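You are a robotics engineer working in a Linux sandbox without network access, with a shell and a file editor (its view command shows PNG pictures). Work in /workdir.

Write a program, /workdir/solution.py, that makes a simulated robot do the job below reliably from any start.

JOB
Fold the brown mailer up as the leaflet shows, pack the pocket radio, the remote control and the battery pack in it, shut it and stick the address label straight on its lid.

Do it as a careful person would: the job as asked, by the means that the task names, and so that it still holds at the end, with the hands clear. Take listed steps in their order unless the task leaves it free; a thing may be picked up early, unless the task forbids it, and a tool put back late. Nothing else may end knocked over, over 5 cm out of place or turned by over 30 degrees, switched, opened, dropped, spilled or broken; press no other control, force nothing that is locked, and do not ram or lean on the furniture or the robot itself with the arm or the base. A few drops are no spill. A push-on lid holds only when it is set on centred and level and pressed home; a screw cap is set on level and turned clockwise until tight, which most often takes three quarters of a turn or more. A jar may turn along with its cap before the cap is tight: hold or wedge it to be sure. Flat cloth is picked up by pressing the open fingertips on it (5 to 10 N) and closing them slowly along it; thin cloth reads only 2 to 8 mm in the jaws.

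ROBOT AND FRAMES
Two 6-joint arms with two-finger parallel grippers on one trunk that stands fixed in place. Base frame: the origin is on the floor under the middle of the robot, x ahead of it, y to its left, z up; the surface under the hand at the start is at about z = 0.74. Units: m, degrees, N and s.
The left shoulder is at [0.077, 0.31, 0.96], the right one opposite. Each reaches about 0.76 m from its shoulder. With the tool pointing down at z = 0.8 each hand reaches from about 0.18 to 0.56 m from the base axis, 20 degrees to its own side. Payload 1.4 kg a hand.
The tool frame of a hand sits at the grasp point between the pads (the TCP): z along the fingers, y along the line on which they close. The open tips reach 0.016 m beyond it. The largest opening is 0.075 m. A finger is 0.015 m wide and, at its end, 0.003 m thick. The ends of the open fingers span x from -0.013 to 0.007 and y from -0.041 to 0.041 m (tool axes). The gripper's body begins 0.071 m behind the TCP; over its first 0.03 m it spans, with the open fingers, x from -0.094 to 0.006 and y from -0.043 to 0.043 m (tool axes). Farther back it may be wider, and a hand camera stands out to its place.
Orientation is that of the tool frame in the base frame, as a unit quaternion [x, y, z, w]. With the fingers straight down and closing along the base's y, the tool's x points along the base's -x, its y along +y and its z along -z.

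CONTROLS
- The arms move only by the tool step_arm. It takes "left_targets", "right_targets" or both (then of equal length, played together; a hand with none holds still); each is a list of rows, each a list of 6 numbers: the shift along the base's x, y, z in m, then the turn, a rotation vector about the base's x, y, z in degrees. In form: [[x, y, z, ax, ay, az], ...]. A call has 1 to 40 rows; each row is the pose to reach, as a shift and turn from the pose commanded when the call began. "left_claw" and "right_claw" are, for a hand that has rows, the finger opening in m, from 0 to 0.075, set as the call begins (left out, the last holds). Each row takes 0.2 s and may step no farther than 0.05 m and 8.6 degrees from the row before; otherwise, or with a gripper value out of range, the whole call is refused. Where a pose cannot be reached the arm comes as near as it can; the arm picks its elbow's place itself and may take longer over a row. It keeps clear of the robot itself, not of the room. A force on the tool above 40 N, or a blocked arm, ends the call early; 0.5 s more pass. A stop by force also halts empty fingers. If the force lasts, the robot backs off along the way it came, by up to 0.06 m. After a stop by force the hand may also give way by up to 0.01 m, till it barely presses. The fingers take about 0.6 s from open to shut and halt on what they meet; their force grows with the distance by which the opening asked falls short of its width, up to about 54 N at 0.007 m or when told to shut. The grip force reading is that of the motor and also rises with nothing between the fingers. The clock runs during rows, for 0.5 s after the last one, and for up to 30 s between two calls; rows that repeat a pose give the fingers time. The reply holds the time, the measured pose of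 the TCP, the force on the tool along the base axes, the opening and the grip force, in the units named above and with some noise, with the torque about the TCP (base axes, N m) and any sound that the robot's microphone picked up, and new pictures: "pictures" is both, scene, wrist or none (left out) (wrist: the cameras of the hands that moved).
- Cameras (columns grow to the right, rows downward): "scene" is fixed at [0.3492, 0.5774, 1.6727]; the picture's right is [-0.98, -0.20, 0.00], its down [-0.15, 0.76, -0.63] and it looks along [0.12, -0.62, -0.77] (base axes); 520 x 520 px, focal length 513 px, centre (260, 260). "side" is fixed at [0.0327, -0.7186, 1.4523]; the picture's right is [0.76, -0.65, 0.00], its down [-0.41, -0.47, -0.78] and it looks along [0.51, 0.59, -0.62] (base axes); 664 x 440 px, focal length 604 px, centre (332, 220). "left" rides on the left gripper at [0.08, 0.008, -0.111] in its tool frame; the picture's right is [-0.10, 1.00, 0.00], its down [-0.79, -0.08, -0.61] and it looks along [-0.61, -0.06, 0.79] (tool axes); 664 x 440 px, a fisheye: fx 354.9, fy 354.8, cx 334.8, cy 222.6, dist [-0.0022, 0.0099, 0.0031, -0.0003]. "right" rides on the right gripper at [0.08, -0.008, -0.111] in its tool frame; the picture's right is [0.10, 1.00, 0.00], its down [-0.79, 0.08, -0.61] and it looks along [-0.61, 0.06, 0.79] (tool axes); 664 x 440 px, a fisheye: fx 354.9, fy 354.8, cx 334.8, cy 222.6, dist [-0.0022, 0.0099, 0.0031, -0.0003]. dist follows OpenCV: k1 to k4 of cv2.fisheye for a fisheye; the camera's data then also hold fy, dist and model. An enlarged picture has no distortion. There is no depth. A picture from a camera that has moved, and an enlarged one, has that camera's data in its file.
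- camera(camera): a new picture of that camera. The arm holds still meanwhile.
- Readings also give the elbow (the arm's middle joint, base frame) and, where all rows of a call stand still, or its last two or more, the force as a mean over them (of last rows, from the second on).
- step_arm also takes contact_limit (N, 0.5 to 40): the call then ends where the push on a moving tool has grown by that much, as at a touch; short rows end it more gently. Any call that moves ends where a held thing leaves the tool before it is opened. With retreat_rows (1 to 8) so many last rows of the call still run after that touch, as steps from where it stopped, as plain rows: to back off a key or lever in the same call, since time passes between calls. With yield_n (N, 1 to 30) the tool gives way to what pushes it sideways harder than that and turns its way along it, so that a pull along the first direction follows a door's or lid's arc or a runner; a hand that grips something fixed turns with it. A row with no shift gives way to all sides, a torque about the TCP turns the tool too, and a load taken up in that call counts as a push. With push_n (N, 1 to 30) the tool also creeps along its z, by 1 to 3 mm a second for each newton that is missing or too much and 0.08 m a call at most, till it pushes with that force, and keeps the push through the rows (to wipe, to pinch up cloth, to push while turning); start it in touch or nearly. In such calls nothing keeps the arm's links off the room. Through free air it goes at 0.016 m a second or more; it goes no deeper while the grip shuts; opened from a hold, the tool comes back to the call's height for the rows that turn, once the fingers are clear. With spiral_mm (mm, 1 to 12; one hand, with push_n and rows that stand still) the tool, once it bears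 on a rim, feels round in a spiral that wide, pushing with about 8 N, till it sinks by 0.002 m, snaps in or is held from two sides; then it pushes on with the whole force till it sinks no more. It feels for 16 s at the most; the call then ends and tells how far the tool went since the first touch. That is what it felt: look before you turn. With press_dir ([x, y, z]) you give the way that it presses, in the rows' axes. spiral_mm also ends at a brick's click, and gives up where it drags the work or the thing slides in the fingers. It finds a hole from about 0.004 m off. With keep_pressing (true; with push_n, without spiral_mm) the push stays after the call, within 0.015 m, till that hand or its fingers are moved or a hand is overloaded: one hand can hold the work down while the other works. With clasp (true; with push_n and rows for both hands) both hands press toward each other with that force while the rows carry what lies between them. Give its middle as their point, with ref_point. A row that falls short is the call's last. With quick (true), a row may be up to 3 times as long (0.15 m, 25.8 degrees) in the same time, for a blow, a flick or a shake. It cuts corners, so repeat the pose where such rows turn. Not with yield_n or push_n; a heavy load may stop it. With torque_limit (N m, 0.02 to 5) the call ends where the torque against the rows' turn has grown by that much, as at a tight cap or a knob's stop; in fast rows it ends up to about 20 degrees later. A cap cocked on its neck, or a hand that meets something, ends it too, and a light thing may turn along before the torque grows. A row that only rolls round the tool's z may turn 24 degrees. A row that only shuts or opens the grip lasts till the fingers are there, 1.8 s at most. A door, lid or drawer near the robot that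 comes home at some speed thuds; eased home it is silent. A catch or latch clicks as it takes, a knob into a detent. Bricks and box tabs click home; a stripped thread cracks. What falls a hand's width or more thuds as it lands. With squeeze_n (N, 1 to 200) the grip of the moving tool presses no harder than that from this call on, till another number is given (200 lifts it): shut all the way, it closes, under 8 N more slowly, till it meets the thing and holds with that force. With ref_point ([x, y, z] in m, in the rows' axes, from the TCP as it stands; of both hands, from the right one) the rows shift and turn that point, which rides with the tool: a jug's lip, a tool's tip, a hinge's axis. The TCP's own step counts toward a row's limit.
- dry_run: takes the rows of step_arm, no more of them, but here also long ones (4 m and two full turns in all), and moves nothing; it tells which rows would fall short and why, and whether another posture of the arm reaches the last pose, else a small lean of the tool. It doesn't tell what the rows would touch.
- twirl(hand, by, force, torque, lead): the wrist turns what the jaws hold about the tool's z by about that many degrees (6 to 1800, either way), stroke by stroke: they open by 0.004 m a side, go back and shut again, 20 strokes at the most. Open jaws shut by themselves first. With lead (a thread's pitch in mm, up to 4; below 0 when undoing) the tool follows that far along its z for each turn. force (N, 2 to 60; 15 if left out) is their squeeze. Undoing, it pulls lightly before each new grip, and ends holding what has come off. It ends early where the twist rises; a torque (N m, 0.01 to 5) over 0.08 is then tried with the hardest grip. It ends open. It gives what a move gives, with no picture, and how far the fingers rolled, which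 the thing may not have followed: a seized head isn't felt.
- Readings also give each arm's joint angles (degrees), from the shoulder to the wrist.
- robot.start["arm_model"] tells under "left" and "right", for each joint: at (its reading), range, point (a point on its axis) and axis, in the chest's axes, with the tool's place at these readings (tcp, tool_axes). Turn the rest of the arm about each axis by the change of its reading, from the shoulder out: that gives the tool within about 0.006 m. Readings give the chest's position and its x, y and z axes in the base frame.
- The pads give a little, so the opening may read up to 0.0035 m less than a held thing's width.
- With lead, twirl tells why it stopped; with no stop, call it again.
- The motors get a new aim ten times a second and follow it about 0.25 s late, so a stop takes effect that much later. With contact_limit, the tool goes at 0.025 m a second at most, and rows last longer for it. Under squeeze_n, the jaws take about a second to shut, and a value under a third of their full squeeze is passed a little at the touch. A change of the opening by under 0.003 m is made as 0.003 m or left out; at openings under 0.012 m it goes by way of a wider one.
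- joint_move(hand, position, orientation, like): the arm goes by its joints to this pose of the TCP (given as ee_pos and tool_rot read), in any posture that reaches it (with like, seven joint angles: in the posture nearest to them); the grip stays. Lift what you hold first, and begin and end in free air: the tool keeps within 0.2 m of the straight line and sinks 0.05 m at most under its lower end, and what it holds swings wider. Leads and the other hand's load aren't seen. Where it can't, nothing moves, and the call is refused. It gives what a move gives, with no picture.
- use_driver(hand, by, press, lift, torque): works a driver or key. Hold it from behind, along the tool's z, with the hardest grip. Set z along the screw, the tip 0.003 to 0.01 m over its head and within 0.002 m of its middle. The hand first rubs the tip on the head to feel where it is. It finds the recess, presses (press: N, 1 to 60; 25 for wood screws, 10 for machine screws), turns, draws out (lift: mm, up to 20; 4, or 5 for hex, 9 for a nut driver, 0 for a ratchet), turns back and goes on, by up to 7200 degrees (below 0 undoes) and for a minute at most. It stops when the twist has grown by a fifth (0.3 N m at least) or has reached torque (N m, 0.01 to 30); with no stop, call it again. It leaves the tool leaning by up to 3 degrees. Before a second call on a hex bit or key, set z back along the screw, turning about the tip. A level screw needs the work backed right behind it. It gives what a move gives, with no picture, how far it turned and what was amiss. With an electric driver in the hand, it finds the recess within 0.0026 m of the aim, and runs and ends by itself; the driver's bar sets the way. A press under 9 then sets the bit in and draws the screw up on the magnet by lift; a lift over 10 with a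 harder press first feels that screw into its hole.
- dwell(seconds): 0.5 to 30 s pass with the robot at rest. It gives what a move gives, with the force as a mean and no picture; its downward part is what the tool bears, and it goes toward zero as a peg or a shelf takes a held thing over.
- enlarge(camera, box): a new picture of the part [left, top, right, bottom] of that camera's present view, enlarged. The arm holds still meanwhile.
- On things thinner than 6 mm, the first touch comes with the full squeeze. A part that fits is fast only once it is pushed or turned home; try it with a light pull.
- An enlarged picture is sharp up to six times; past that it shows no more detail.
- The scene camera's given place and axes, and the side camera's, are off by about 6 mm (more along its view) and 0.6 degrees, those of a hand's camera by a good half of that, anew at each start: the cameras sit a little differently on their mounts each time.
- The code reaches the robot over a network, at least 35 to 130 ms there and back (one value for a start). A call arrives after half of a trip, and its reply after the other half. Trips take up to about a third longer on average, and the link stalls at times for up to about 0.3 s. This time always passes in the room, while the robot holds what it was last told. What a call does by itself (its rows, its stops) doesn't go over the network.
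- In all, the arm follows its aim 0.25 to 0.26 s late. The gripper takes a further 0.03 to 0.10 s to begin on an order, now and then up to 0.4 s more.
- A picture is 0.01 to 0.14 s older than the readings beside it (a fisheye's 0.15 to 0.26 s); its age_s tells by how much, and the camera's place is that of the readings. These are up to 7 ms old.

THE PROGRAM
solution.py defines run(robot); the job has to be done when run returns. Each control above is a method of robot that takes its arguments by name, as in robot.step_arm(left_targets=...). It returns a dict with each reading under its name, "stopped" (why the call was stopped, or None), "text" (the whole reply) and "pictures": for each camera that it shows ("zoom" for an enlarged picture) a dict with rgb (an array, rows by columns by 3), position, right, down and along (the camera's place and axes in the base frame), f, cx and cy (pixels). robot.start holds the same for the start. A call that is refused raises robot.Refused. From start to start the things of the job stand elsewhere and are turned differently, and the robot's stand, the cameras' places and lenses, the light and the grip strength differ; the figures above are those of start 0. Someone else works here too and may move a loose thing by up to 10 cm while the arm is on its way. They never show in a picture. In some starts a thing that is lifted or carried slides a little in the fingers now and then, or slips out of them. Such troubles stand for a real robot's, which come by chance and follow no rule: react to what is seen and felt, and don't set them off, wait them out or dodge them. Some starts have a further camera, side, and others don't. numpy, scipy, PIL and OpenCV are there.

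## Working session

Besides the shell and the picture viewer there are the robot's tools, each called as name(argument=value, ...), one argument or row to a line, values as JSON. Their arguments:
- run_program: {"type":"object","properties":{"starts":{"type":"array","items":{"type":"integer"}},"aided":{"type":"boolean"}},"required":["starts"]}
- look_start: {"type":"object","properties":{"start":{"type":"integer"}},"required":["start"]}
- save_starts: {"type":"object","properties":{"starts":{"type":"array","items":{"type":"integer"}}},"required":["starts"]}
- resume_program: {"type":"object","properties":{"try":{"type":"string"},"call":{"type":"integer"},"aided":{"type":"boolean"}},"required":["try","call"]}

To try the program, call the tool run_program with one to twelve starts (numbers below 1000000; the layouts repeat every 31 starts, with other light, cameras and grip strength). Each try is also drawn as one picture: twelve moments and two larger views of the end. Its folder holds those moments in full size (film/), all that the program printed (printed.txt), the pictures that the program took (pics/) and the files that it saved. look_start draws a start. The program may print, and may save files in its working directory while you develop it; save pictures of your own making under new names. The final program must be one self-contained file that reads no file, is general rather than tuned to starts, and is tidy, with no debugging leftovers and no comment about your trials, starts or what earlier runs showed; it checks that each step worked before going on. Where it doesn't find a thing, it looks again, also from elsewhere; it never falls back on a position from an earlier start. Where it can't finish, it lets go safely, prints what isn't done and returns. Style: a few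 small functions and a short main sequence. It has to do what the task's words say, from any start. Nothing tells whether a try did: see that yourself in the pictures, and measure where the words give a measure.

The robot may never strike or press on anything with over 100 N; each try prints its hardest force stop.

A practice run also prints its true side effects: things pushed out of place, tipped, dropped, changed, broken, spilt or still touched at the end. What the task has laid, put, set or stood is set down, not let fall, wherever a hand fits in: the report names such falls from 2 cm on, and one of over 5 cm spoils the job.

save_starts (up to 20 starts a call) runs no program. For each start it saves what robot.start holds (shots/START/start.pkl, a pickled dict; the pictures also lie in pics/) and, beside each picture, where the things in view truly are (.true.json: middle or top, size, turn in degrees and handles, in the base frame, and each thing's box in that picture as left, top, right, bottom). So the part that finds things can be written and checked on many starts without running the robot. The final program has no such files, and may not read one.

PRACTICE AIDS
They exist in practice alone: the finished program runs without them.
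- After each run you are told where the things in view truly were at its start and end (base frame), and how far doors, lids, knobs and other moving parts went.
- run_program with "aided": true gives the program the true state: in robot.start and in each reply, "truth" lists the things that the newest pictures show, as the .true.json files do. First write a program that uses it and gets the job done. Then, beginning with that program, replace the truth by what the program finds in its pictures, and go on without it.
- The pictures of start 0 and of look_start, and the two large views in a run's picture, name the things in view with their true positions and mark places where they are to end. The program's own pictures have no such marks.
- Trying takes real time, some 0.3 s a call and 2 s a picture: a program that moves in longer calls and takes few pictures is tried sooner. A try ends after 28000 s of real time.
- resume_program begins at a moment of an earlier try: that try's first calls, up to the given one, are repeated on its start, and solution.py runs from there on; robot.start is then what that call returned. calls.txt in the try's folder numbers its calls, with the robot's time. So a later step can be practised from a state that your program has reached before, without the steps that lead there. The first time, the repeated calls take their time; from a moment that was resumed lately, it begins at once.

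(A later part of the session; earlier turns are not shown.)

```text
truly, at the end (base frame, m): brown mailer middle [0.434, -0.004, 0.741], turned -60.0 degrees; pocket radio middle [0.441, 0.002, 0.751], turned -60.0 degrees; brown mailer inside top [0.437, -0.002, 0.743], turned -60.0 degrees; remote control middle [0.442, 0.002, 0.767], turned -60.0 degrees; battery pack middle [0.443, 0.001, 0.782], turned -151.0 degrees; address label middle [0.442, -0.025, 0.809], turned -60.0 degrees; brown mailer left wall top middle [0.386, 0.078, 0.81], turned to 86.5 degrees (shut 90.0, open 0.0); brown mailer right wall top middle [0.482, -0.086, 0.81], turned to 86.6 degrees (shut 90.0, open 0.0); brown mailer right front ear middle [0.456, -0.102, 0.774], turned to 89.5 degrees (shut 90.0, open 0.0); brown mailer left back ear middle [0.411, 0.093, 0.774], turned to 89.5 degrees (shut 90.0, open 0.0); brown mailer left outer wall middle [0.384, 0.081, 0.776], turned to 89.6 degrees (shut 90.0, open 0.0); brown mailer left lid wing middle [0.391, 0.072, 0.782], turned to 89.1 degrees (shut 90.0, open 0.0); brown mailer left inner wall middle [0.388, 0.075, 0.776], turned to 92.9 degrees (shut 90.0, open 0.0); brown mailer right outer wall middle [0.484, -0.089, 0.776], turned to 89.6 degrees (shut 90.0, open 0.0); brown mailer right lid wing middle [0.479, -0.079, 0.782], turned to 89.1 degrees (shut 90.0, open 0.0); brown mailer right inner wall middle [0.48, -0.083, 0.776], turned to 92.8 degrees (shut 90.0, open 0.0)
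truly, parts that move: brown mailer front wall turns from 90 (shut) to 0 (open) degrees: -0 at the start, -4.5 to 161.3 on the way, 89.3 at the end; brown mailer right front ear turns from 90 (shut) to 0 (open) degrees: -0 at the start, -74.6 to 166.1 on the way, 89.5 at the end; brown mailer left front ear turns from 90 (shut) to 0 (open) degrees: -0 at the start, -78.4 to 163.5 on the way, 89.5 at the end; brown mailer right outer wall turns from 90 (shut) to 0 (open) degrees: -0 at the start, -0 to 90.4 on the way, 89.6 at the end; brown mailer left outer wall turns from 90 (shut) to 0 (open) degrees: -0 at the start, -0 to 90.4 on the way, 89.6 at the end; brown mailer right wall top turns from 90 (shut) to 0 (open) degrees: 0 at the start, -0.3 to 99.6 on the way, 86.6 at the end; brown mailer left wall top turns from 90 (shut) to 0 (open) degrees: 0 at the start, 0 to 99.3 on the way, 86.5 at the end; brown mailer back wall turns from 90 (shut) to 0 (open) degrees: -0 at the start, -1.4 to 111.3 on the way, 91.1 at the end
the mailer is folded, packed, shut and labelled

start 1041: the program ran to its end; ended at 904 s after 499 calls; force stops 0; side effects: none; picture: runs/156_start1041/film.png
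truly, at the start (base frame, m): brown mailer middle [0.362, -0.121, 0.741], turned -125.0 degrees; pocket radio middle [0.299, 0.159, 0.748], turned -99.0 degrees; brown mailer inside top [0.365, -0.123, 0.743], turned -125.0 degrees; remote control middle [0.402, 0.204, 0.748], turned -61.0 degrees; battery pack middle [0.488, 0.151, 0.748], turned -96.0 degrees; address label middle [0.411, -0.52, 0.815], turned -94.0 degrees; brown mailer left front ear middle [0.359, 0.026, 0.741], turned to -0.0 degrees (shut 90.0, open 0.0); brown mailer right outer wall middle [0.286, -0.229, 0.741], turned to -0.0 degrees (shut 90.0, open 0.0); brown mailer right back ear middle [0.365, -0.268, 0.741], turned to 0.0 degrees (shut 90.0, open 0.0); brown mailer back wall middle [0.434, -0.171, 0.741], turned to -0.0 degrees (shut 90.0, open 0.0); brown mailer right wall top middle [0.264, -0.26, 0.741], turned to 0.0 degrees (shut 90.0, open 0.0); brown mailer right front ear middle [0.223, -0.169, 0.741], turned to -0.0 degrees (shut 90.0, open 0.0); brown mailer front wall middle [0.29, -0.071, 0.741], turned to 0.0 degrees (shut 90.0, open 0.0); brown mailer right inner wall middle [0.243, -0.29, 0.741], turned to 0.0 degrees (shut 90.0, open 0.0); brown mailer left outer wall middle [0.438, -0.012, 0.741], turned to -0.0 degrees (shut 90.0, open 0.0); brown mailer right lid wing middle [0.44, -0.313, 0.741], turned to 0.0 degrees (shut 90.0, open 0.0)
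truly, at the end (base frame, m): brown mailer middle [0.42, 0.002, 0.741], turned -60.0 degrees; brown mailer inside top [0.423, 0.004, 0.743], turned -60.0 degrees; battery pack middle [0.42, 0.008, 0.782], turned -59.0 degrees; address label middle [0.429, -0.017, 0.809], turned -62.0 degrees; brown mailer left wall top middle [0.372, 0.085, 0.81], turned to 83.1 degrees (shut 90.0, open 0.0); brown mailer right wall top middle [0.467, -0.08, 0.81], turned to 83.6 degrees (shut 90.0, open 0.0); brown mailer left back ear middle [0.398, 0.1, 0.774], turned to 89.5 degrees (shut 90.0, open 0.0); brown mailer left outer wall middle [0.371, 0.088, 0.776], turned to 89.6 degrees (shut 90.0, open 0.0); brown mailer left lid wing middle [0.378, 0.079, 0.782], turned to 89.1 degrees (shut 90.0, open 0.0); brown mailer right front ear middle [0.441, -0.095, 0.774], turned to 89.5 degrees (shut 90.0, open 0.0); brown mailer left inner wall middle [0.374, 0.082, 0.777], turned to 96.3 degrees (shut 90.0, open 0.0); brown mailer left front ear middle [0.346, 0.07, 0.774], turned to 89.5 degrees (shut 90.0, open 0.0); brown mailer right outer wall middle [0.469, -0.083, 0.776], turned to 89.6 degrees (shut 90.0, open 0.0); brown mailer right lid wing middle [0.465, -0.073, 0.782], turned to 89.1 degrees (shut 90.0, open 0.0); brown mailer right inner wall middle [0.465, -0.077, 0.777], turned to 95.7 degrees (shut 90.0, open 0.0); brown mailer right back ear middle [0.493, -0.066, 0.774], turned to 89.5 degrees (shut 90.0, open 0.0)
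truly, parts that move: brown mailer left front ear turns from 90 (shut) to 0 (open) degrees: -0 at the start, -74.6 to 165.4 on the way, 89.5 at the end; brown mailer right outer wall turns from 90 (shut) to 0 (open) degrees: -0 at the start, -0 to 90.4 on the way, 89.6 at the end; brown mailer right back ear turns from 90 (shut) to 0 (open) degrees: 0 at the start, 0 to 142 on the way, 89.5 at the end; brown mailer back wall turns from 90 (shut) to 0 (open) degrees: -0 at the start, -0.2 to 111.4 on the way, 91 at the end; brown mailer right wall top turns from 90 (shut) to 0 (open) degrees: 0 at the start, -0.1 to 99.4 on the way, 83.6 at the end; brown mailer right front ear turns from 90 (shut) to 0 (open) degrees: -0 at the start, -73.5 to 165.3 on the way, 89.5 at the end; brown mailer front wall turns from 90 (shut) to 0 (open) degrees: 0 at the start, -3.1 to 160.1 on the way, 89.3 at the end; brown mailer right inner wall turns from 90 (shut) to 0 (open) degrees: 0 at the start, -0.1 to 110.4 on the way, 95.7 at the end
the mailer is folded, packed, shut and labelled

start 1043: the program ran to its end; ended at 893 s after 499 calls; force stops 0; side effects: none; picture: runs/156_start1043/film.png
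truly, at the start (base frame, m): brown mailer middle [0.478, 0.022, 0.741], turned -96.0 degrees; pocket radio middle [0.449, 0.329, 0.748], turned -86.0 degrees; brown mailer inside top [0.482, 0.022, 0.743], turned -96.0 degrees; remote control middle [0.535, 0.375, 0.748], turned -94.0 degrees; battery pack middle [0.599, 0.262, 0.748], turned -115.0 degrees; address label middle [0.592, -0.301, 0.815], turned -103.0 degrees; brown mailer right front ear middle [0.379, -0.087, 0.741], turned to -0.0 degrees (shut 90.0, open 0.0); brown mailer front wall middle [0.391, 0.031, 0.741], turned to 0.0 degrees (shut 90.0, open 0.0); brown mailer right outer wall middle [0.464, -0.11, 0.741], turned to -0.0 degrees (shut 90.0, open 0.0); brown mailer right wall top middle [0.46, -0.147, 0.741], turned to 0.0 degrees (shut 90.0, open 0.0); brown mailer right inner wall middle [0.456, -0.183, 0.741], turned to 0.0 degrees (shut 90.0, open 0.0); brown mailer left front ear middle [0.405, 0.15, 0.741], turned to -0.0 degrees (shut 90.0, open 0.0); brown mailer right back ear middle [0.551, -0.106, 0.741], turned to 0.0 degrees (shut 90.0, open 0.0); brown mailer back wall middle [0.566, 0.012, 0.741], turned to -0.0 degrees (shut 90.0, open 0.0); brown mailer left outer wall middle [0.493, 0.154, 0.741], turned to -0.0 degrees (shut 90.0, open 0.0); brown mailer left wall top middle [0.497, 0.191, 0.741], turned to 0.0 degrees (shut 90.0, open 0.0)
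truly, at the end (base frame, m): brown mailer middle [0.428, 0.0, 0.741], turned -70.0 degrees; pocket radio middle [0.432, 0.01, 0.751], turned -70.0 degrees; brown mailer inside top [0.431, 0.002, 0.743], turned -70.0 degrees; remote control middle [0.433, 0.013, 0.767], turned -69.0 degrees; battery pack middle [0.436, 0.004, 0.782], turned -161.0 degrees; address label middle [0.432, -0.018, 0.809], turned -70.0 degrees; brown mailer left wall top middle [0.395, 0.09, 0.81], turned to 84.7 degrees (shut 90.0, open 0.0); brown mailer right wall top middle [0.46, -0.089, 0.81], turned to 83.9 degrees (shut 90.0, open 0.0); brown mailer left outer wall middle [0.394, 0.093, 0.776], turned to 89.6 degrees (shut 90.0, open 0.0); brown mailer right front ear middle [0.432, -0.099, 0.774], turned to 89.5 degrees (shut 90.0, open 0.0); brown mailer left lid wing middle [0.399, 0.083, 0.782], turned to 89.1 degrees (shut 90.0, open 0.0); brown mailer left back ear middle [0.423, 0.1, 0.774], turned to 89.5 degrees (shut 90.0, open 0.0); brown mailer left inner wall middle [0.396, 0.086, 0.777], turned to 94.7 degrees (shut 90.0, open 0.0); brown mailer left front ear middle [0.366, 0.079, 0.774], turned to 89.5 degrees (shut 90.0, open 0.0); brown mailer right outer wall middle [0.461, -0.092, 0.776], turned to 89.6 degrees (shut 90.0, open 0.0); brown mailer right lid wing middle [0.459, -0.081, 0.782], turned to 89.1 degrees (shut 90.0, open 0.0)
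truly, parts that move: brown mailer right front ear turns from 90 (shut) to 0 (open) degrees: -0 at the start, -72.7 to 162.7 on the way, 89.5 at the end; brown mailer front wall turns from 90 (shut) to 0 (open) degrees: 0 at the start, 0 to 161 on the way, 89.3 at the end; brown mailer right outer wall turns from 90 (shut) to 0 (open) degrees: -0 at the start, -0 to 90.4 on the way, 89.6 at the end; brown mailer right wall top turns from 90 (shut) to 0 (open) degrees: 0 at the start, -0.1 to 99.4 on the way, 83.9 at the end; brown mailer right inner wall turns from 90 (shut) to 0 (open) degrees: 0 at the start, -0.1 to 110.5 on the way, 95.5 at the end; brown mailer left front ear turns from 90 (shut) to 0 (open) degrees: -0 at the start, -77.5 to 164.5 on the way, 89.5 at the end; brown mailer right back ear turns from 90 (shut) to 0 (open) degrees: 0 at the start, 0 to 146.4 on the way, 89.5 at the end; brown mailer back wall turns from 90 (shut) to 0 (open) degrees: -0 at the start, -1.8 to 108.3 on the way, 91.1 at the end
the mailer is folded, packed, shut and labelled

start 1044: the program ran to its end; ended at 838 s after 473 calls; force stops 0; side effects: none; picture: runs/156_start1044/film.png
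truly, at the start (base frame, m): brown mailer middle [0.374, -0.118, 0.741], turned -71.0 degrees; pocket radio middle [0.354, 0.218, 0.748], turned -90.0 degrees; brown mailer inside top [0.378, -0.116, 0.743], turned -71.0 degrees; remote control middle [0.426, 0.28, 0.748], turned -96.0 degrees; battery pack middle [0.515, 0.176, 0.748], turned -67.0 degrees; address label middle [0.429, -0.439, 0.815], turned -69.0 degrees; brown mailer left inner wall middle [0.306, 0.077, 0.741], turned to 0.0 degrees (shut 90.0, open 0.0); brown mailer left wall top middle [0.318, 0.043, 0.741], turned to 0.0 degrees (shut 90.0, open 0.0); brown mailer front wall middle [0.291, -0.147, 0.741], turned to 0.0 degrees (shut 90.0, open 0.0); brown mailer left outer wall middle [0.33, 0.007, 0.741], turned to -0.0 degrees (shut 90.0, open 0.0); brown mailer left front ear middle [0.253, -0.034, 0.741], turned to -0.0 degrees (shut 90.0, open 0.0); brown mailer right front ear middle [0.331, -0.258, 0.741], turned to -0.0 degrees (shut 90.0, open 0.0); brown mailer left back ear middle [0.416, 0.023, 0.741], turned to 0.0 degrees (shut 90.0, open 0.0); brown mailer right outer wall middle [0.418, -0.243, 0.741], turned to -0.0 degrees (shut 90.0, open 0.0); brown mailer back wall middle [0.457, -0.089, 0.741], turned to -0.0 degrees (shut 90.0, open 0.0); brown mailer right wall top middle [0.43, -0.278, 0.741], turned to 0.0 degrees (shut 90.0, open 0.0)
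truly, at the end (base frame, m): brown mailer middle [0.428, 0.006, 0.741], turned -70.0 degrees; pocket radio middle [0.435, 0.014, 0.751], turned -71.0 degrees; brown mailer inside top [0.432, 0.008, 0.743], turned -70.0 degrees; remote control middle [0.436, 0.009, 0.767], turned -70.0 degrees; battery pack middle [0.439, 0.013, 0.782], turned -72.0 degrees; address label middle [0.431, -0.012, 0.809], turned -70.0 degrees; brown mailer left wall top middle [0.396, 0.096, 0.81], turned to 84.9 degrees (shut 90.0, open 0.0); brown mailer right wall top middle [0.461, -0.083, 0.81], turned to 84.9 degrees (shut 90.0, open 0.0); brown mailer right front ear middle [0.432, -0.093, 0.774], turned to 89.5 degrees (shut 90.0, open 0.0); brown mailer left outer wall middle [0.395, 0.099, 0.776], turned to 89.6 degrees (shut 90.0, open 0.0); brown mailer left lid wing middle [0.4, 0.089, 0.782], turned to 89.1 degrees (shut 90.0, open 0.0); brown mailer right outer wall middle [0.462, -0.086, 0.776], turned to 89.6 degrees (shut 90.0, open 0.0); brown mailer left back ear middle [0.424, 0.106, 0.774], turned to 89.5 degrees (shut 90.0, open 0.0); brown mailer left inner wall middle [0.397, 0.092, 0.777], turned to 94.5 degrees (shut 90.0, open 0.0); brown mailer right lid wing middle [0.46, -0.075, 0.782], turned to 89.1 degrees (shut 90.0, open 0.0); brown mailer right inner wall middle [0.46, -0.079, 0.777], turned to 94.5 degrees (shut 90.0, open 0.0)
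truly, parts that move: brown mailer left inner wall turns from 90 (shut) to 0 (open) degrees: 0 at the start, 0 to 110.4 on the way, 94.5 at the end; brown mailer left wall top turns from 90 (shut) to 0 (open) degrees: 0 at the start, 0 to 98.7 on the way, 84.9 at the end; brown mailer front wall turns from 90 (shut) to 0 (open) degrees: 0 at the start, -1.8 to 161.1 on the way, 89.3 at the end; brown mailer left outer wall turns from 90 (shut) to 0 (open) degrees: -0 at the start, -0 to 90.4 on the way, 89.6 at the end; brown mailer left front ear turns from 90 (shut) to 0 (open) degrees: -0 at the start, -77.7 to 163.1 on the way, 89.5 at the end; brown mailer right front ear turns from 90 (shut) to 0 (open) degrees: -0 at the start, -72.7 to 163.9 on the way, 89.5 at the end; brown mailer left back ear turns from 90 (shut) to 0 (open) degrees: 0 at the start, 0 to 142.6 on the way, 89.5 at the end; brown mailer right outer wall turns from 90 (shut) to 0 (open) degrees: -0 at the start, -0 to 90.4 on the way, 89.6 at the end
the mailer is folded, packed, shut and labelled

start 1045: the program ran to its end; ended at 856 s after 484 calls; force stops 0; side effects: none; picture: runs/156_start1045/film.png
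truly, at the start (base frame, m): brown mailer middle [0.308, -0.044, 0.741], turned -83.0 degrees; pocket radio middle [0.282, 0.286, 0.748], turned -60.0 degrees; brown mailer inside top [0.312, -0.043, 0.743], turned -83.0 degrees; remote control middle [0.394, 0.275, 0.748], turned -70.0 degrees; battery pack middle [0.492, 0.228, 0.748], turned -122.0 degrees; address label middle [0.442, -0.397, 0.815], turned -57.0 degrees; brown mailer left inner wall middle [0.284, 0.161, 0.741], turned to 0.0 degrees (shut 90.0, open 0.0); brown mailer left wall top middle [0.288, 0.125, 0.741], turned to 0.0 degrees (shut 90.0, open 0.0); brown mailer left outer wall middle [0.292, 0.088, 0.741], turned to -0.0 degrees (shut 90.0, open 0.0); brown mailer left back ear middle [0.38, 0.084, 0.741], turned to 0.0 degrees (shut 90.0, open 0.0); brown mailer front wall middle [0.221, -0.054, 0.741], turned to -0.0 degrees (shut 90.0, open 0.0); brown mailer right front ear middle [0.236, -0.172, 0.741], turned to -0.0 degrees (shut 90.0, open 0.0); brown mailer right outer wall middle [0.323, -0.175, 0.741], turned to -0.0 degrees (shut 90.0, open 0.0); brown mailer left lid wing middle [0.468, 0.088, 0.741], turned to 0.0 degrees (shut 90.0, open 0.0); brown mailer back wall middle [0.395, -0.033, 0.741], turned to -0.0 degrees (shut 90.0, open 0.0); brown mailer left front ear middle [0.208, 0.064, 0.741], turned to -0.0 degrees (shut 90.0, open 0.0)
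truly, at the end (base frame, m): brown mailer middle [0.427, 0.01, 0.741], turned -58.0 degrees; pocket radio middle [0.431, 0.016, 0.751], turned -58.0 degrees; remote control middle [0.431, 0.013, 0.767], turned -58.0 degrees; battery pack middle [0.434, 0.013, 0.782], turned -148.0 degrees; address label middle [0.435, -0.007, 0.809], turned -60.0 degrees; brown mailer left wall top middle [0.376, 0.091, 0.81], turned to 83.9 degrees (shut 90.0, open 0.0); brown mailer left back ear middle [0.401, 0.106, 0.774], turned to 89.5 degrees (shut 90.0, open 0.0); brown mailer right wall top middle [0.477, -0.071, 0.81], turned to 83.9 degrees (shut 90.0, open 0.0); brown mailer left outer wall middle [0.374, 0.094, 0.776], turned to 89.6 degrees (shut 90.0, open 0.0); brown mailer left lid wing middle [0.382, 0.085, 0.782], turned to 89.1 degrees (shut 90.0, open 0.0); brown mailer right front ear middle [0.451, -0.087, 0.774], turned to 89.5 degrees (shut 90.0, open 0.0); brown mailer left inner wall middle [0.378, 0.088, 0.777], turned to 95.5 degrees (shut 90.0, open 0.0); brown mailer left front ear middle [0.35, 0.075, 0.774], turned to 89.5 degrees (shut 90.0, open 0.0); brown mailer right outer wall middle [0.479, -0.074, 0.776], turned to 89.6 degrees (shut 90.0, open 0.0); brown mailer right lid wing middle [0.474, -0.063, 0.782], turned to 89.1 degrees (shut 90.0, open 0.0); brown mailer right inner wall middle [0.475, -0.067, 0.777], turned to 95.4 degrees (shut 90.0, open 0.0)
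truly, parts that move: brown mailer left inner wall turns from 90 (shut) to 0 (open) degrees: 0 at the start, -0.1 to 111.5 on the way, 95.5 at the end; brown mailer left wall top turns from 90 (shut) to 0 (open) degrees: 0 at the start, -0.1 to 98.8 on the way, 83.9 at the end; brown mailer left outer wall turns from 90 (shut) to 0 (open) degrees: -0 at the start, -0 to 90.4 on the way, 89.6 at the end; brown mailer left back ear turns from 90 (shut) to 0 (open) degrees: 0 at the start, 0 to 141.3 on the way, 89.5 at the end; brown mailer front wall turns from 90 (shut) to 0 (open) degrees: -0 at the start, -1.7 to 161.2 on the way, 89.3 at the end; brown mailer right front ear turns from 90 (shut) to 0 (open) degrees: -0 at the start, -73.7 to 162.1 on the way, 89.5 at the end; brown mailer right outer wall turns from 90 (shut) to 0 (open) degrees: -0 at the start, -0 to 90.4 on the way, 89.6 at the end; brown mailer left lid wing turns from 90 (shut) to 0 (open) degrees: 0 at the start, 0 to 103.2 on the way, 89.1 at the end
the mailer is folded, packed, shut and labelled

start 1049: the program ran to its end; ended at 962 s after 570 calls; force stops 0; side effects: none; picture: runs/156_start1049/film.png
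truly, at the start (base frame, m): brown mailer middle [0.391, 0.007, 0.741], turned -97.0 degrees; pocket radio middle [0.257, 0.347, 0.748], turned -107.0 degrees; brown mailer inside top [0.395, 0.006, 0.743], turned -97.0 degrees; remote control middle [0.348, 0.388, 0.748], turned -81.0 degrees; battery pack middle [0.497, 0.361, 0.748], turned -68.0 degrees; address label middle [0.422, -0.282, 0.815], turned -114.0 degrees; brown mailer front wall middle [0.304, 0.018, 0.741], turned to 0.0 degrees (shut 90.0, open 0.0); brown mailer right front ear middle [0.29, -0.1, 0.741], turned to -0.0 degrees (shut 90.0, open 0.0); brown mailer right outer wall middle [0.375, -0.124, 0.741], turned to -0.0 degrees (shut 90.0, open 0.0); brown mailer left front ear middle [0.32, 0.136, 0.741], turned to -0.0 degrees (shut 90.0, open 0.0); brown mailer left inner wall middle [0.417, 0.212, 0.741], turned to 0.0 degrees (shut 90.0, open 0.0); brown mailer left wall top middle [0.413, 0.176, 0.741], turned to 0.0 degrees (shut 90.0, open 0.0); brown mailer right wall top middle [0.37, -0.162, 0.741], turned to 0.0 degrees (shut 90.0, open 0.0); brown mailer left outer wall middle [0.408, 0.138, 0.741], turned to -0.0 degrees (shut 90.0, open 0.0); brown mailer right inner wall middle [0.365, -0.198, 0.741], turned to 0.0 degrees (shut 90.0, open 0.0); brown mailer back wall middle [0.479, -0.004, 0.741], turned to -0.0 degrees (shut 90.0, open 0.0)
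truly, at the end (base frame, m): brown mailer middle [0.445, 0.07, 0.741], turned -108.0 degrees; pocket radio middle [0.454, 0.07, 0.751], turned 71.0 degrees; brown mailer inside top [0.449, 0.069, 0.743], turned -108.0 degrees; remote control middle [0.456, 0.073, 0.767], turned -109.0 degrees; battery pack middle [0.457, 0.073, 0.782], turned -108.0 degrees; address label middle [0.436, 0.05, 0.809], turned -109.0 degrees; brown mailer right wall top middle [0.415, -0.02, 0.81], turned to 84.6 degrees (shut 90.0, open 0.0); brown mailer left wall top middle [0.475, 0.161, 0.81], turned to 84.0 degrees (shut 90.0, open 0.0); brown mailer left front ear middle [0.446, 0.17, 0.774], turned to 89.5 degrees (shut 90.0, open 0.0); brown mailer right outer wall middle [0.414, -0.023, 0.776], turned to 89.6 degrees (shut 90.0, open 0.0); brown mailer left outer wall middle [0.476, 0.164, 0.776], turned to 89.6 degrees (shut 90.0, open 0.0); brown mailer right lid wing middle [0.419, -0.013, 0.782], turned to 89.1 degrees (shut 90.0, open 0.0); brown mailer right back ear middle [0.443, -0.029, 0.774], turned to 89.5 degrees (shut 90.0, open 0.0); brown mailer left lid wing middle [0.474, 0.153, 0.782], turned to 89.1 degrees (shut 90.0, open 0.0); brown mailer right inner wall middle [0.416, -0.017, 0.777], turned to 94.7 degrees (shut 90.0, open 0.0); brown mailer left inner wall middle [0.474, 0.157, 0.777], turned to 95.4 degrees (shut 90.0, open 0.0)
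truly, parts that move: brown mailer front wall turns from 90 (shut) to 0 (open) degrees: 0 at the start, -1.6 to 160.3 on the way, 89.3 at the end; brown mailer right front ear turns from 90 (shut) to 0 (open) degrees: -0 at the start, -69.4 to 164.2 on the way, 89.5 at the end; brown mailer right outer wall turns from 90 (shut) to 0 (open) degrees: -0 at the start, -4.2 to 90.4 on the way, 89.6 at the end; brown mailer left front ear turns from 90 (shut) to 0 (open) degrees: -0 at the start, -75.1 to 164.9 on the way, 89.5 at the end; brown mailer left inner wall turns from 90 (shut) to 0 (open) degrees: 0 at the start, 0 to 112 on the way, 95.4 at the end; brown mailer left wall top turns from 90 (shut) to 0 (open) degrees: 0 at the start, 0 to 98.8 on the way, 84 at the end; brown mailer right wall top turns from 90 (shut) to 0 (open) degrees: 0 at the start, -1.9 to 99.4 on the way, 84.6 at the end; brown mailer left outer wall turns from 90 (shut) to 0 (open) degrees: -0 at the start, -0.2 to 90.4 on the way, 89.6 at the end
lay_label: not found: address label
lay_label: not found: address label
lay_label: not found: address label
the mailer is folded, packed, shut and labelled

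start 1050: the program ran to its end; ended at 388 s after 206 calls; force stops 0; side effects: none; picture: runs/156_start1050/film.png
truly, at the start (base frame, m): brown mailer middle [0.314, 0.035, 0.741], turned -102.0 degrees; pocket radio middle [0.297, 0.339, 0.748], turned -110.0 degrees; brown mailer inside top [0.318, 0.034, 0.743], turned -102.0 degrees; remote control middle [0.382, 0.385, 0.748], turned -90.0 degrees; battery pack middle [0.446, 0.337, 0.748], turned -91.0 degrees; address label middle [0.393, -0.326, 0.815], turned -84.0 degrees; brown mailer front wall middle [0.228, 0.053, 0.741], turned to 0.0 degrees (shut 90.0, open 0.0); brown mailer right outer wall middle [0.286, -0.095, 0.741], turned to -0.0 degrees (shut 90.0, open 0.0); brown mailer right front ear middle [0.204, -0.063, 0.741], turned to -0.0 degrees (shut 90.0, open 0.0); brown mailer right wall top middle [0.278, -0.131, 0.741], turned to 0.0 degrees (shut 90.0, open 0.0); brown mailer back wall middle [0.4, 0.016, 0.741], turned to -0.0 degrees (shut 90.0, open 0.0); brown mailer right back ear middle [0.373, -0.1, 0.741], turned to 0.0 degrees (shut 90.0, open 0.0); brown mailer left inner wall middle [0.358, 0.237, 0.741], turned to 0.0 degrees (shut 90.0, open 0.0); brown mailer left wall top middle [0.35, 0.201, 0.741], turned to 0.0 degrees (shut 90.0, open 0.0); brown mailer right inner wall middle [0.27, -0.167, 0.741], turned to 0.0 degrees (shut 90.0, open 0.0); brown mailer left front ear middle [0.254, 0.169, 0.741], turned to -0.0 degrees (shut 90.0, open 0.0)
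truly, at the end (base frame, m): brown mailer middle [0.318, 0.182, 0.775], turned -92.0 degrees; pocket radio middle [0.288, 0.345, 0.748], turned -119.0 degrees; brown mailer inside top [0.322, 0.182, 0.773], turned -92.0 degrees; remote control middle [0.382, 0.385, 0.748], turned -90.0 degrees; battery pack middle [0.445, 0.337, 0.748], turned -92.0 degrees; address label middle [0.393, -0.326, 0.815], turned -84.0 degrees; brown mailer left front ear middle [0.314, 0.278, 0.827], turned to 87.8 degrees (shut 90.0, open 0.0); brown mailer front wall middle [0.29, 0.183, 0.838], turned to 78.0 degrees (shut 90.0, open 0.0); brown mailer left outer wall middle [0.334, 0.308, 0.791], turned to 36.5 degrees (shut 90.0, open 0.0); brown mailer left wall top middle [0.349, 0.337, 0.808], turned to 0.5 degrees (shut 90.0, open 0.0); brown mailer left inner wall middle [0.364, 0.366, 0.826], turned to 0.7 degrees (shut 90.0, open 0.0); brown mailer left back ear middle [0.396, 0.279, 0.765], turned to 78.5 degrees (shut 90.0, open 0.0); brown mailer right inner wall middle [0.354, -0.001, 0.829], turned to 0.9 degrees (shut 90.0, open 0.0); brown mailer back wall middle [0.395, 0.18, 0.741], turned to 37.8 degrees (shut 90.0, open 0.0); brown mailer right wall top middle [0.34, 0.027, 0.81], turned to 0.8 degrees (shut 90.0, open 0.0); brown mailer right front ear middle [0.308, 0.086, 0.827], turned to 85.9 degrees (shut 90.0, open 0.0)
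truly, parts that move: brown mailer front wall turns from 90 (shut) to 0 (open) degrees: 0 at the start, -0.5 to 160.8 on the way, 78 at the end; brown mailer right outer wall turns from 90 (shut) to 0 (open) degrees: -0 at the start, -0 to 84.7 on the way, 38.8 at the end; brown mailer right front ear turns from 90 (shut) to 0 (open) degrees: -0 at the start, -71.3 to 162.9 on the way, 85.9 at the end; brown mailer right wall top turns from 90 (shut) to 0 (open) degrees: 0 at the start, -0.1 to 9 on the way, 0.8 at the end; brown mailer back wall turns from 90 (shut) to 0 (open) degrees: -0 at the start, -0.1 to 108.6 on the way, 37.8 at the end; brown mailer right back ear turns from 90 (shut) to 0 (open) degrees: 0 at the start, 0 to 146.8 on the way, 84.8 at the end; brown mailer left inner wall turns from 90 (shut) to 0 (open) degrees: 0 at the start, 0 to 11.4 on the way, 0.7 at the end; brown mailer left wall top turns from 90 (shut) to 0 (open) degrees: 0 at the start, -0.1 to 12.2 on the way, 0.5 at the end
fold_right: the mailer does not look as it should
fold_right: the mailer does not look as it should
fold_right: the mailer does not look as it should
fold_right: the mailer does not look as it should
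fold_right: the mailer does not look as it should
not done: fold_right, lock_left, lock_right, pack, shut, lay_label, press_label
```

```bash
cd /workdir; ls; cmp solution.py final_156.py && echo same; ls -d */ | head -30; ls tries 2>/dev/null | tail -15
```

```text
O.pkl
b
cal.py
cal2.py
campics.py
coll.py
dev.py
dr
dry.py
dryfix.py
dv
e.py
edges.pkl
exp
fallback_137.py
final_149.py
final_151.py
final_156.py
findtest.py
force.py
geo.py
lay.py
lg
lw
mk
mont.py
packtest.py
peek.py
peekm.py
pics
rect.py
refit.py
runs
s
shots
sl
sm
smoke.py
solution.py
src
start0
sub.py
summ.py
t.py
t1.py
t2.py
t3.py
top.py
unused.py
v
same
dv/
exp/
pics/
runs/
shots/
src/
start0/
v/
```

```bash
cd /workdir; cat campics.py; wc -l src/*.py; cat b
```

```text
import glob,os,sys
from PIL import Image, ImageDraw
run,a,b=sys.argv[1],int(sys.argv[2]),int(sys.argv[3])
calls=[l.split() for l in open(f'runs/{run}/calls.txt')]
print(' '.join(f"{c[0]}:{c[1]}{'C' if c[3]=='camera' else ''}" for c in calls if a<=int(c[0])<=b))
cams=[c for c in calls if c[3]=='camera']
pics=sorted(p for p in glob.glob(f'runs/{run}/pics/*.png') if not os.path.basename(p).startswith('000'))
sel=[(c,p) for c,p in zip(cams,pics) if a<=int(c[0])<=b]
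W,H=400,265; n=len(sel)
im=Image.new('RGB',(W*min(4,n),H*((n+3)//4)))
for i,(c,p) in enumerate(sel):
    q=Image.open(p).convert('RGB').resize((W,H)); ImageDraw.Draw(q).text((4,4),f"call {c[0]} {os.path.basename(p)}",fill=(255,255,0)); im.paste(q,(i%4*W,i//4*H))
im.save('/tmp/m.png')
  330 src/p1_arms.py
  298 src/p2_eyes.py
   94 src/p3_survey.py
  192 src/p4_job.py
  259 src/p5_walls.py
  258 src/p6_sides.py
  149 src/p7_pack.py
  272 src/p8_lid.py
   55 src/p9_main.py
 1907 total
#!/bin/bash
# ./b        -> final solution.py ;  ./b NAME -> with dv/base.py and dv/NAME.py appended
cd /workdir; cat src/p*.py > solution.py
if [ -n "$1" ]; then cat dv/base.py dv/$1.py >> solution.py; fi
python3 -m pyflakes solution.py 2>/dev/null | grep -v "redefinition\|unused" | head; python3 -c "import ast;ast.parse(open('solution.py').read())"; wc -l solution.py
```

```bash
cd /workdir; ls runs/156_start1050 runs/156_start1050/film; cat runs/156_start1050/printed.txt; wc -l runs/156_start1050/calls.txt; ls runs/156_start1050/pics | wc -l
```

```text
runs/156_start1050:
calls.txt
film
film.png
pics
printed.txt
solution.py

runs/156_start1050/film:
00_0s.png
01_30s.png
02_56s.png
03_74s.png
04_94s.png
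05_126s.png
06_148s.png
07_189s.png
08_225s.png
09_271s.png
10_342s.png
11_388s.png
fold_right: the mailer does not look as it should
fold_right: the mailer does not look as it should
fold_right: the mailer does not look as it should
fold_right: the mailer does not look as it should
fold_right: the mailer does not look as it should
not done: fold_right, lock_left, lock_right, pack, shut, lay_label, press_label
206 runs/156_start1050/calls.txt
112
```

```bash
cd /workdir; cat src/p4_job.py src/p9_main.py
```

```text
# ---------------------------------------------------------------- the job's state

SIZES = {"pocket radio": (90, 54, 16), "remote control": (124, 38, 16), "battery pack": (52, 30, 16)}


class Job(Robot):
    """The robot with what it knows of the mailer and the other things."""

    def __init__(self, link):
        super().__init__(link)
        self.mailer = Sheet("brown", mailer_panels(), 1.35, 2.7)
        self.fold, self.loose = self.mailer.state, {}
        keys = {place: (None, (0, 0), (1, 0), np.add(rectangle(6, 6), place))
                for place in product(np.linspace(-52.2, 22.2, 7), (-10.4, 0, 10.4))}
        self.items = {"pocket radio": Sheet.plain("red", 90, 54, 8, 16), "remote control": Sheet("keys", keys, 16),
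                      "battery pack": Sheet.plain("blue", 52, 30, 8, 12)}
        self.label = Sheet.plain("white", 100, 91, 75)
        self.label.yaws, self.label.least_match = (-135, -44), .55
        self.edge, self.views, self.last_taken = None, [], None

    @property
    def box(self):
        return self.mailer.place

    def tip(self, arm, at=(0, 0, 0)):
        """Where a point of a tool is in the mailer's frame."""
        return self.box.local(arm.point(at))

    def expect(self, name, angle, doubt=12):
        """Note what a fold should be by now; one with no doubt is fixed from here on."""
        self.fold[name] = angle
        self.loose = {key: value for key, value in (self.loose | {name: doubt}).items() if value}

    def look(self, *arms, or_else=()):
        """Correct the mailer's place and folds by what these hands' cameras show.

        or_else lists other states, as they would be had the last move failed.
        """
        self.views = [View(self, arm) for arm in arms or self.arms]
        before, cover, results = dict(self.fold), coverage(self.mailer, self.views), []
        for guess in {}, *or_else:
            for shift, more, turn in (5, 1, 0), (20, 1.5, 0), (50, 1.5, 0), (50, 1.5, 25), (50, 1.5, -25):
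                self.fold.update(before | guess)
                self.fold["yaw"] += turn
                folds = {name: more * doubt for name, doubt in (self.loose | dict.fromkeys(guess, 15)).items()}
                match = fit(self.mailer, self.views, folds | {"x": shift, "y": shift, "yaw": 1 + shift / 4})
                results.append((cover(self.fold) - 30 * bool(guess), match, dict(self.fold), dict(self.mailer.doubt)))
                if match > .85 - shift / 400:
                    break
        _, self.match, state, doubts = max(results, key=lambda result: result[0])
        self.fold.update(state if self.match > .6 else before)
        if self.match <= .6:
            raise Trouble("the mailer does not look as it should")
        self.loose = {name: max(4, doubts[name]) for name in self.loose}

    def ear_angle(self, name):
        """The fold of an ear, by its border against the card behind it; None if it isn't turned in."""
        angles = np.arange(36, 109, 3)
        scores = np.array([self.views[0].contrast(self.mailer, self.fold | {name: angle}, name) for angle in angles])
        return angles[scores.argmax()] if scores.max() > np.median(scores) + .035 else None

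    def review(self, *or_else):
        """Take both hands off to the sides and look."""
        self.step_back(*self.arms, claw=75)
        self.look(or_else=or_else)

    def lookout(self, arm):
        """A place beside and above the mailer from which a hand sees it."""
        place = Place(*np.clip(self.box.pose, (385, -100, -95), (450, 60, -85)))
        return place.aim((arm.side * 190, -35, 150), pointing(arm.side, 35, 12, -X))

    def step_back(self, *arms, claw=None):
        self.travel({arm: self.lookout(arm) for arm in arms}, claw=claw, rest=1)

    def let_go(self, arm, opening, up=80):
        self.go(arm, arm.aim.slack(), claw=opening, rest=2)
        self.go(arm, arm.aim.shifted(up * Z))

    def press(self, goals, force):
        """Come down slowly, each hand on its aim, and bear on what the fingertips meet."""
        self.move({arm: [aim.shifted(15 * Z)] for arm, aim in goals.items()})
        self.move({arm: [aim.shifted(-2 * Z)] for arm, aim in goals.items()}, step=5)
        self.move({arm: [Aim(vec(*aim.tip[:2], arm.point()[2]), aim.axes, vec(0, 0, -force, 0, 0, 0))]
                   for arm, aim in goals.items()})


def viewpoint(job, arm, spot, height):
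    """An aim with a clear way to it, from which a hand sees a thing at a spot above its fingers; or None."""
    outward, card = np.degrees(np.arctan2(*(spot - arm.shoulder[:2])[::-1])) / 2 - 90, job.mailer.posed(job.fold)[0]
    for turn, pitch in product((0, 45, 90), (0, -10, -20, -30)):
        tool = spin(2, outward + arm.side * turn) @ closing_x(1, 0, pitch)
        aim = Aim(vec(*spot, TABLE + height + 25) - tool @ (-42, 0, 138), tool, np.zeros(6))
        if headroom(job, arm, [aim], 75) > 24 and min(clearance(arm, at, 75, card) for at in arm.swing(aim, 6)) > 12:
            return aim
    return None


def settle(view, thing):
    """Correct a thing's place by a few millimetres."""
    thing.match = fit(thing, [view], {"x": 3, "y": 3, "yaw": 4}, (.5, .1), (5, 4, 3))


def seen_near(view, thing, spot, yaws, reach=130):
    """Whether a view shows a thing near a spot; if so, its place is set."""
    if search(thing, view, spot - reach, spot + reach, yaws, 2, .12) < .5:
        return False
    settle(view, thing)
    return True


def lies_at(view, thing, pose, tolerance):
    """Whether a view shows such a thing at that pose, within so many mm and degrees."""
    thing = deepcopy(thing)
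    thing.put(*pose)
    settle(view, thing)
    seen = thing.match > .33 or seen_near(view, thing, pose[:2], pose[2] + np.arange(-12, 13, 4))
    return seen and np.abs(thing.place.pose - pose).max() < tolerance


def spot_in(view, thing, spot):
    """Whether a view shows all of a thing clearly; the remote's keys fit both ways round, so its body decides."""
    if not seen_near(view, thing, spot, range(*thing.yaws, 4), 250):
        return False
    if thing.tint == "keys":
        body, (x, y, yaw) = Sheet.plain(None, 122, 36, 15), thing.place.pose
        flipped = dict(x=x - 30 * cos(yaw), y=y - 30 * sin(yaw), yaw=yaw + 180)
        if view.contrast(body, thing.state | flipped | {"face": 0}, "face") > view.contrast(body, thing.state | {"face": 0}, "face") + .02:
            thing.put(**flipped)
    return thing.match > thing.least_match and sample(view.clear, view.project(thing.posed(thing.state)[0])).mean() > .93


def find(job, arm, things, around):
    """Look from one spot after another, round a point, until each of the things is seen."""
    for step in (0, 0), (80, -60), (-70, 40), (-160, -10), (50, 90), (-50, -110), (-90, 130), (130, 20), (-210, -70), (0, 170):
        spot = np.clip(around + vec(1, -arm.side) * step, (230, -600), (620, 600))
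        if aim := viewpoint(job, arm, spot, max(thing.height for thing in things.values())):
            job.travel({arm: aim}, claw=75, rest=1)
            view = View(job, arm)
            things = {name: thing for name, thing in things.items() if not spot_in(view, thing, spot)}
        if not things:
            return
    raise Trouble("not found: " + ", ".join(things))


def survey(job):
    """Look at the flat mailer from many poses to learn where the hands truly are; find all things."""
    views = []
    for aims in zip(survey_poses(-1), survey_poses(1)):
        job.travel(dict(zip(job.arms, aims)), claw=75, rest=1)
        views += [View(job, arm) for arm in job.arms]
    calibrate(job, job.mailer, views)
    job.edge = table_edge(views)
    find(job, job.left, job.items, vec(470, 290))
    find(job, job.right, {"address label": job.label}, vec(480, -410))


def blocks(job):
    """The label feeder and the things that still lie on the table, each as its place and size."""
    feeder = Place(*job.label.place.base(27 * Y)[:2], job.label.state["yaw"])
    return {name: (thing.place, SIZES[name]) for name, thing in job.items.items()} | {"feeder": (feeder, (124, 146, 75))}


def neighbours(job, but=None):
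    """Points round the tops of those blocks."""
    tops = [(Sheet.plain(None, *size), place) for name, (place, size) in blocks(job).items() if name != but]
    return np.concatenate([np.zeros((1, 3))] + [top.posed(top.state | state_at(place.pose))[0] for top, place in tops])


def headroom(job, arm, aims, opening=0, but=None):
    """How far an arm at these aims stays from the other things, the trunk and its joints' limits."""
    trunk = list(product((115, 140, 163), range(-400, 401, 20), (815, 845, 868)))
    shoulder = [arm.shoulder + (125 * cos(a), 125 * sin(a), z) for a in range(-90, 91, 10) for z in (-90, -50, -15)]
    points = np.r_[neighbours(job, but), trunk, shoulder]
    return min(2 * arm.margin(*aims), *[clearance(arm, aim, opening, points) for aim in aims])


def leeway(job, start, goal):
    """How far the mailer stays from its neighbours at the goal and, less strictly, on its way there."""
    gaps = []
    for pose in np.linspace(start, goal, 6)[1:]:
        card = job.mailer.posed(job.fold | state_at(pose))[0]
        card = card[card[:, 2] < TABLE + 25]
        gaps.append(min((abs(place.local(card)) - np.divide(size, 2))[:, :2].max(1).min() for place, size in blocks(job).values()))
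    return min(gaps[-1], min(gaps) + 10)


def roomy_y(job, x, yaw, wish):
    """The y nearest the wish at which the mailer lies well clear of its neighbours."""
    return max(job.fold["y"] + np.arange(-60, 61, 10),
               key=lambda y: min(22, leeway(job, job.box.pose, (x, y, yaw))) - abs(y - wish) / 10)


# ---------------------------------------------------------------- the main sequence

def withdraw(job):
    """Open both hands a little and draw them back and up, clear of the mailer."""
    for arm in job.arms:
        for back, up in (0, 0), (25, 10), (20, 0), (0, 45), (0, 45), (0, 45):
            with suppress(Trouble):
                if arm.aim.tip[2] < TABLE + 145:
                    job.go(arm, arm.aim.shifted(up * Z - back * arm.aim.axes[:, 2]),
                           claw=None if back or up else arm.opening + 20, step=15, rest=1)


def attempt(job, step):
    """Do a step; after trouble let go, look afresh and go on with what is left of it."""
    for tries_left in range(4, -1, -1):
        try:
            if tries_left < 4 and job.edge:
                job.loose = {name: max(10, doubt) for name, doubt in job.loose.items()}
                job.review(*STEPS[step])
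            return step(job)
        except (Trouble, ValueError) as trouble:
            print(f"{step.__name__}: {trouble}")
            withdraw(job)
    raise Trouble(f"{step.__name__} failed")


def states(names, *angles):
    return [dict(zip(names, row)) for row in angles]


STEPS = {       # each step, with the states in which trouble may leave the mailer
    survey: [],
    raise_walls: states(("front", "back"), (10, 0), (45, 0), (45, 45), (80, 45)),
    fold_left: states(("left outer", "front"), (0, 80), (40, 80)) + states(("left front ear", "front"), (0, 80)),
    fold_right: states(("right outer", "front"), (0, 80), (40, 80)) + states(("right front ear", "front"), (0, 80)),
    lock_left: states((*side_panels("left"), "back"), (42, 3, 0, 50), (47, 47, 47, 50), (90, 90, 90, 88)),
    lock_right: states(side_panels("right"), (42, 3, 0), (47, 47, 47), (90, 90, 90)),
    pack: [],
    shut: states(("lid", "flap", *WINGS), (2, 0, 0, 0), (15, 0, 55, 55), (27, 0, 86, 86), (60, 15, 86, 86),
                 (42, 65, 86, 86), (67, 105, 86, 86), (91, 89, 86, 86)),
    lay_label: [],
    press_label: []}


def run(robot):
    job = Job(robot)
    for done, step in enumerate(STEPS):
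        try:
            attempt(job, step)
        except Trouble:
            print("not done:", ", ".join(step.__name__ for step in list(STEPS)[done:]))
            return
    print("the mailer is folded, packed, shut and labelled")
```

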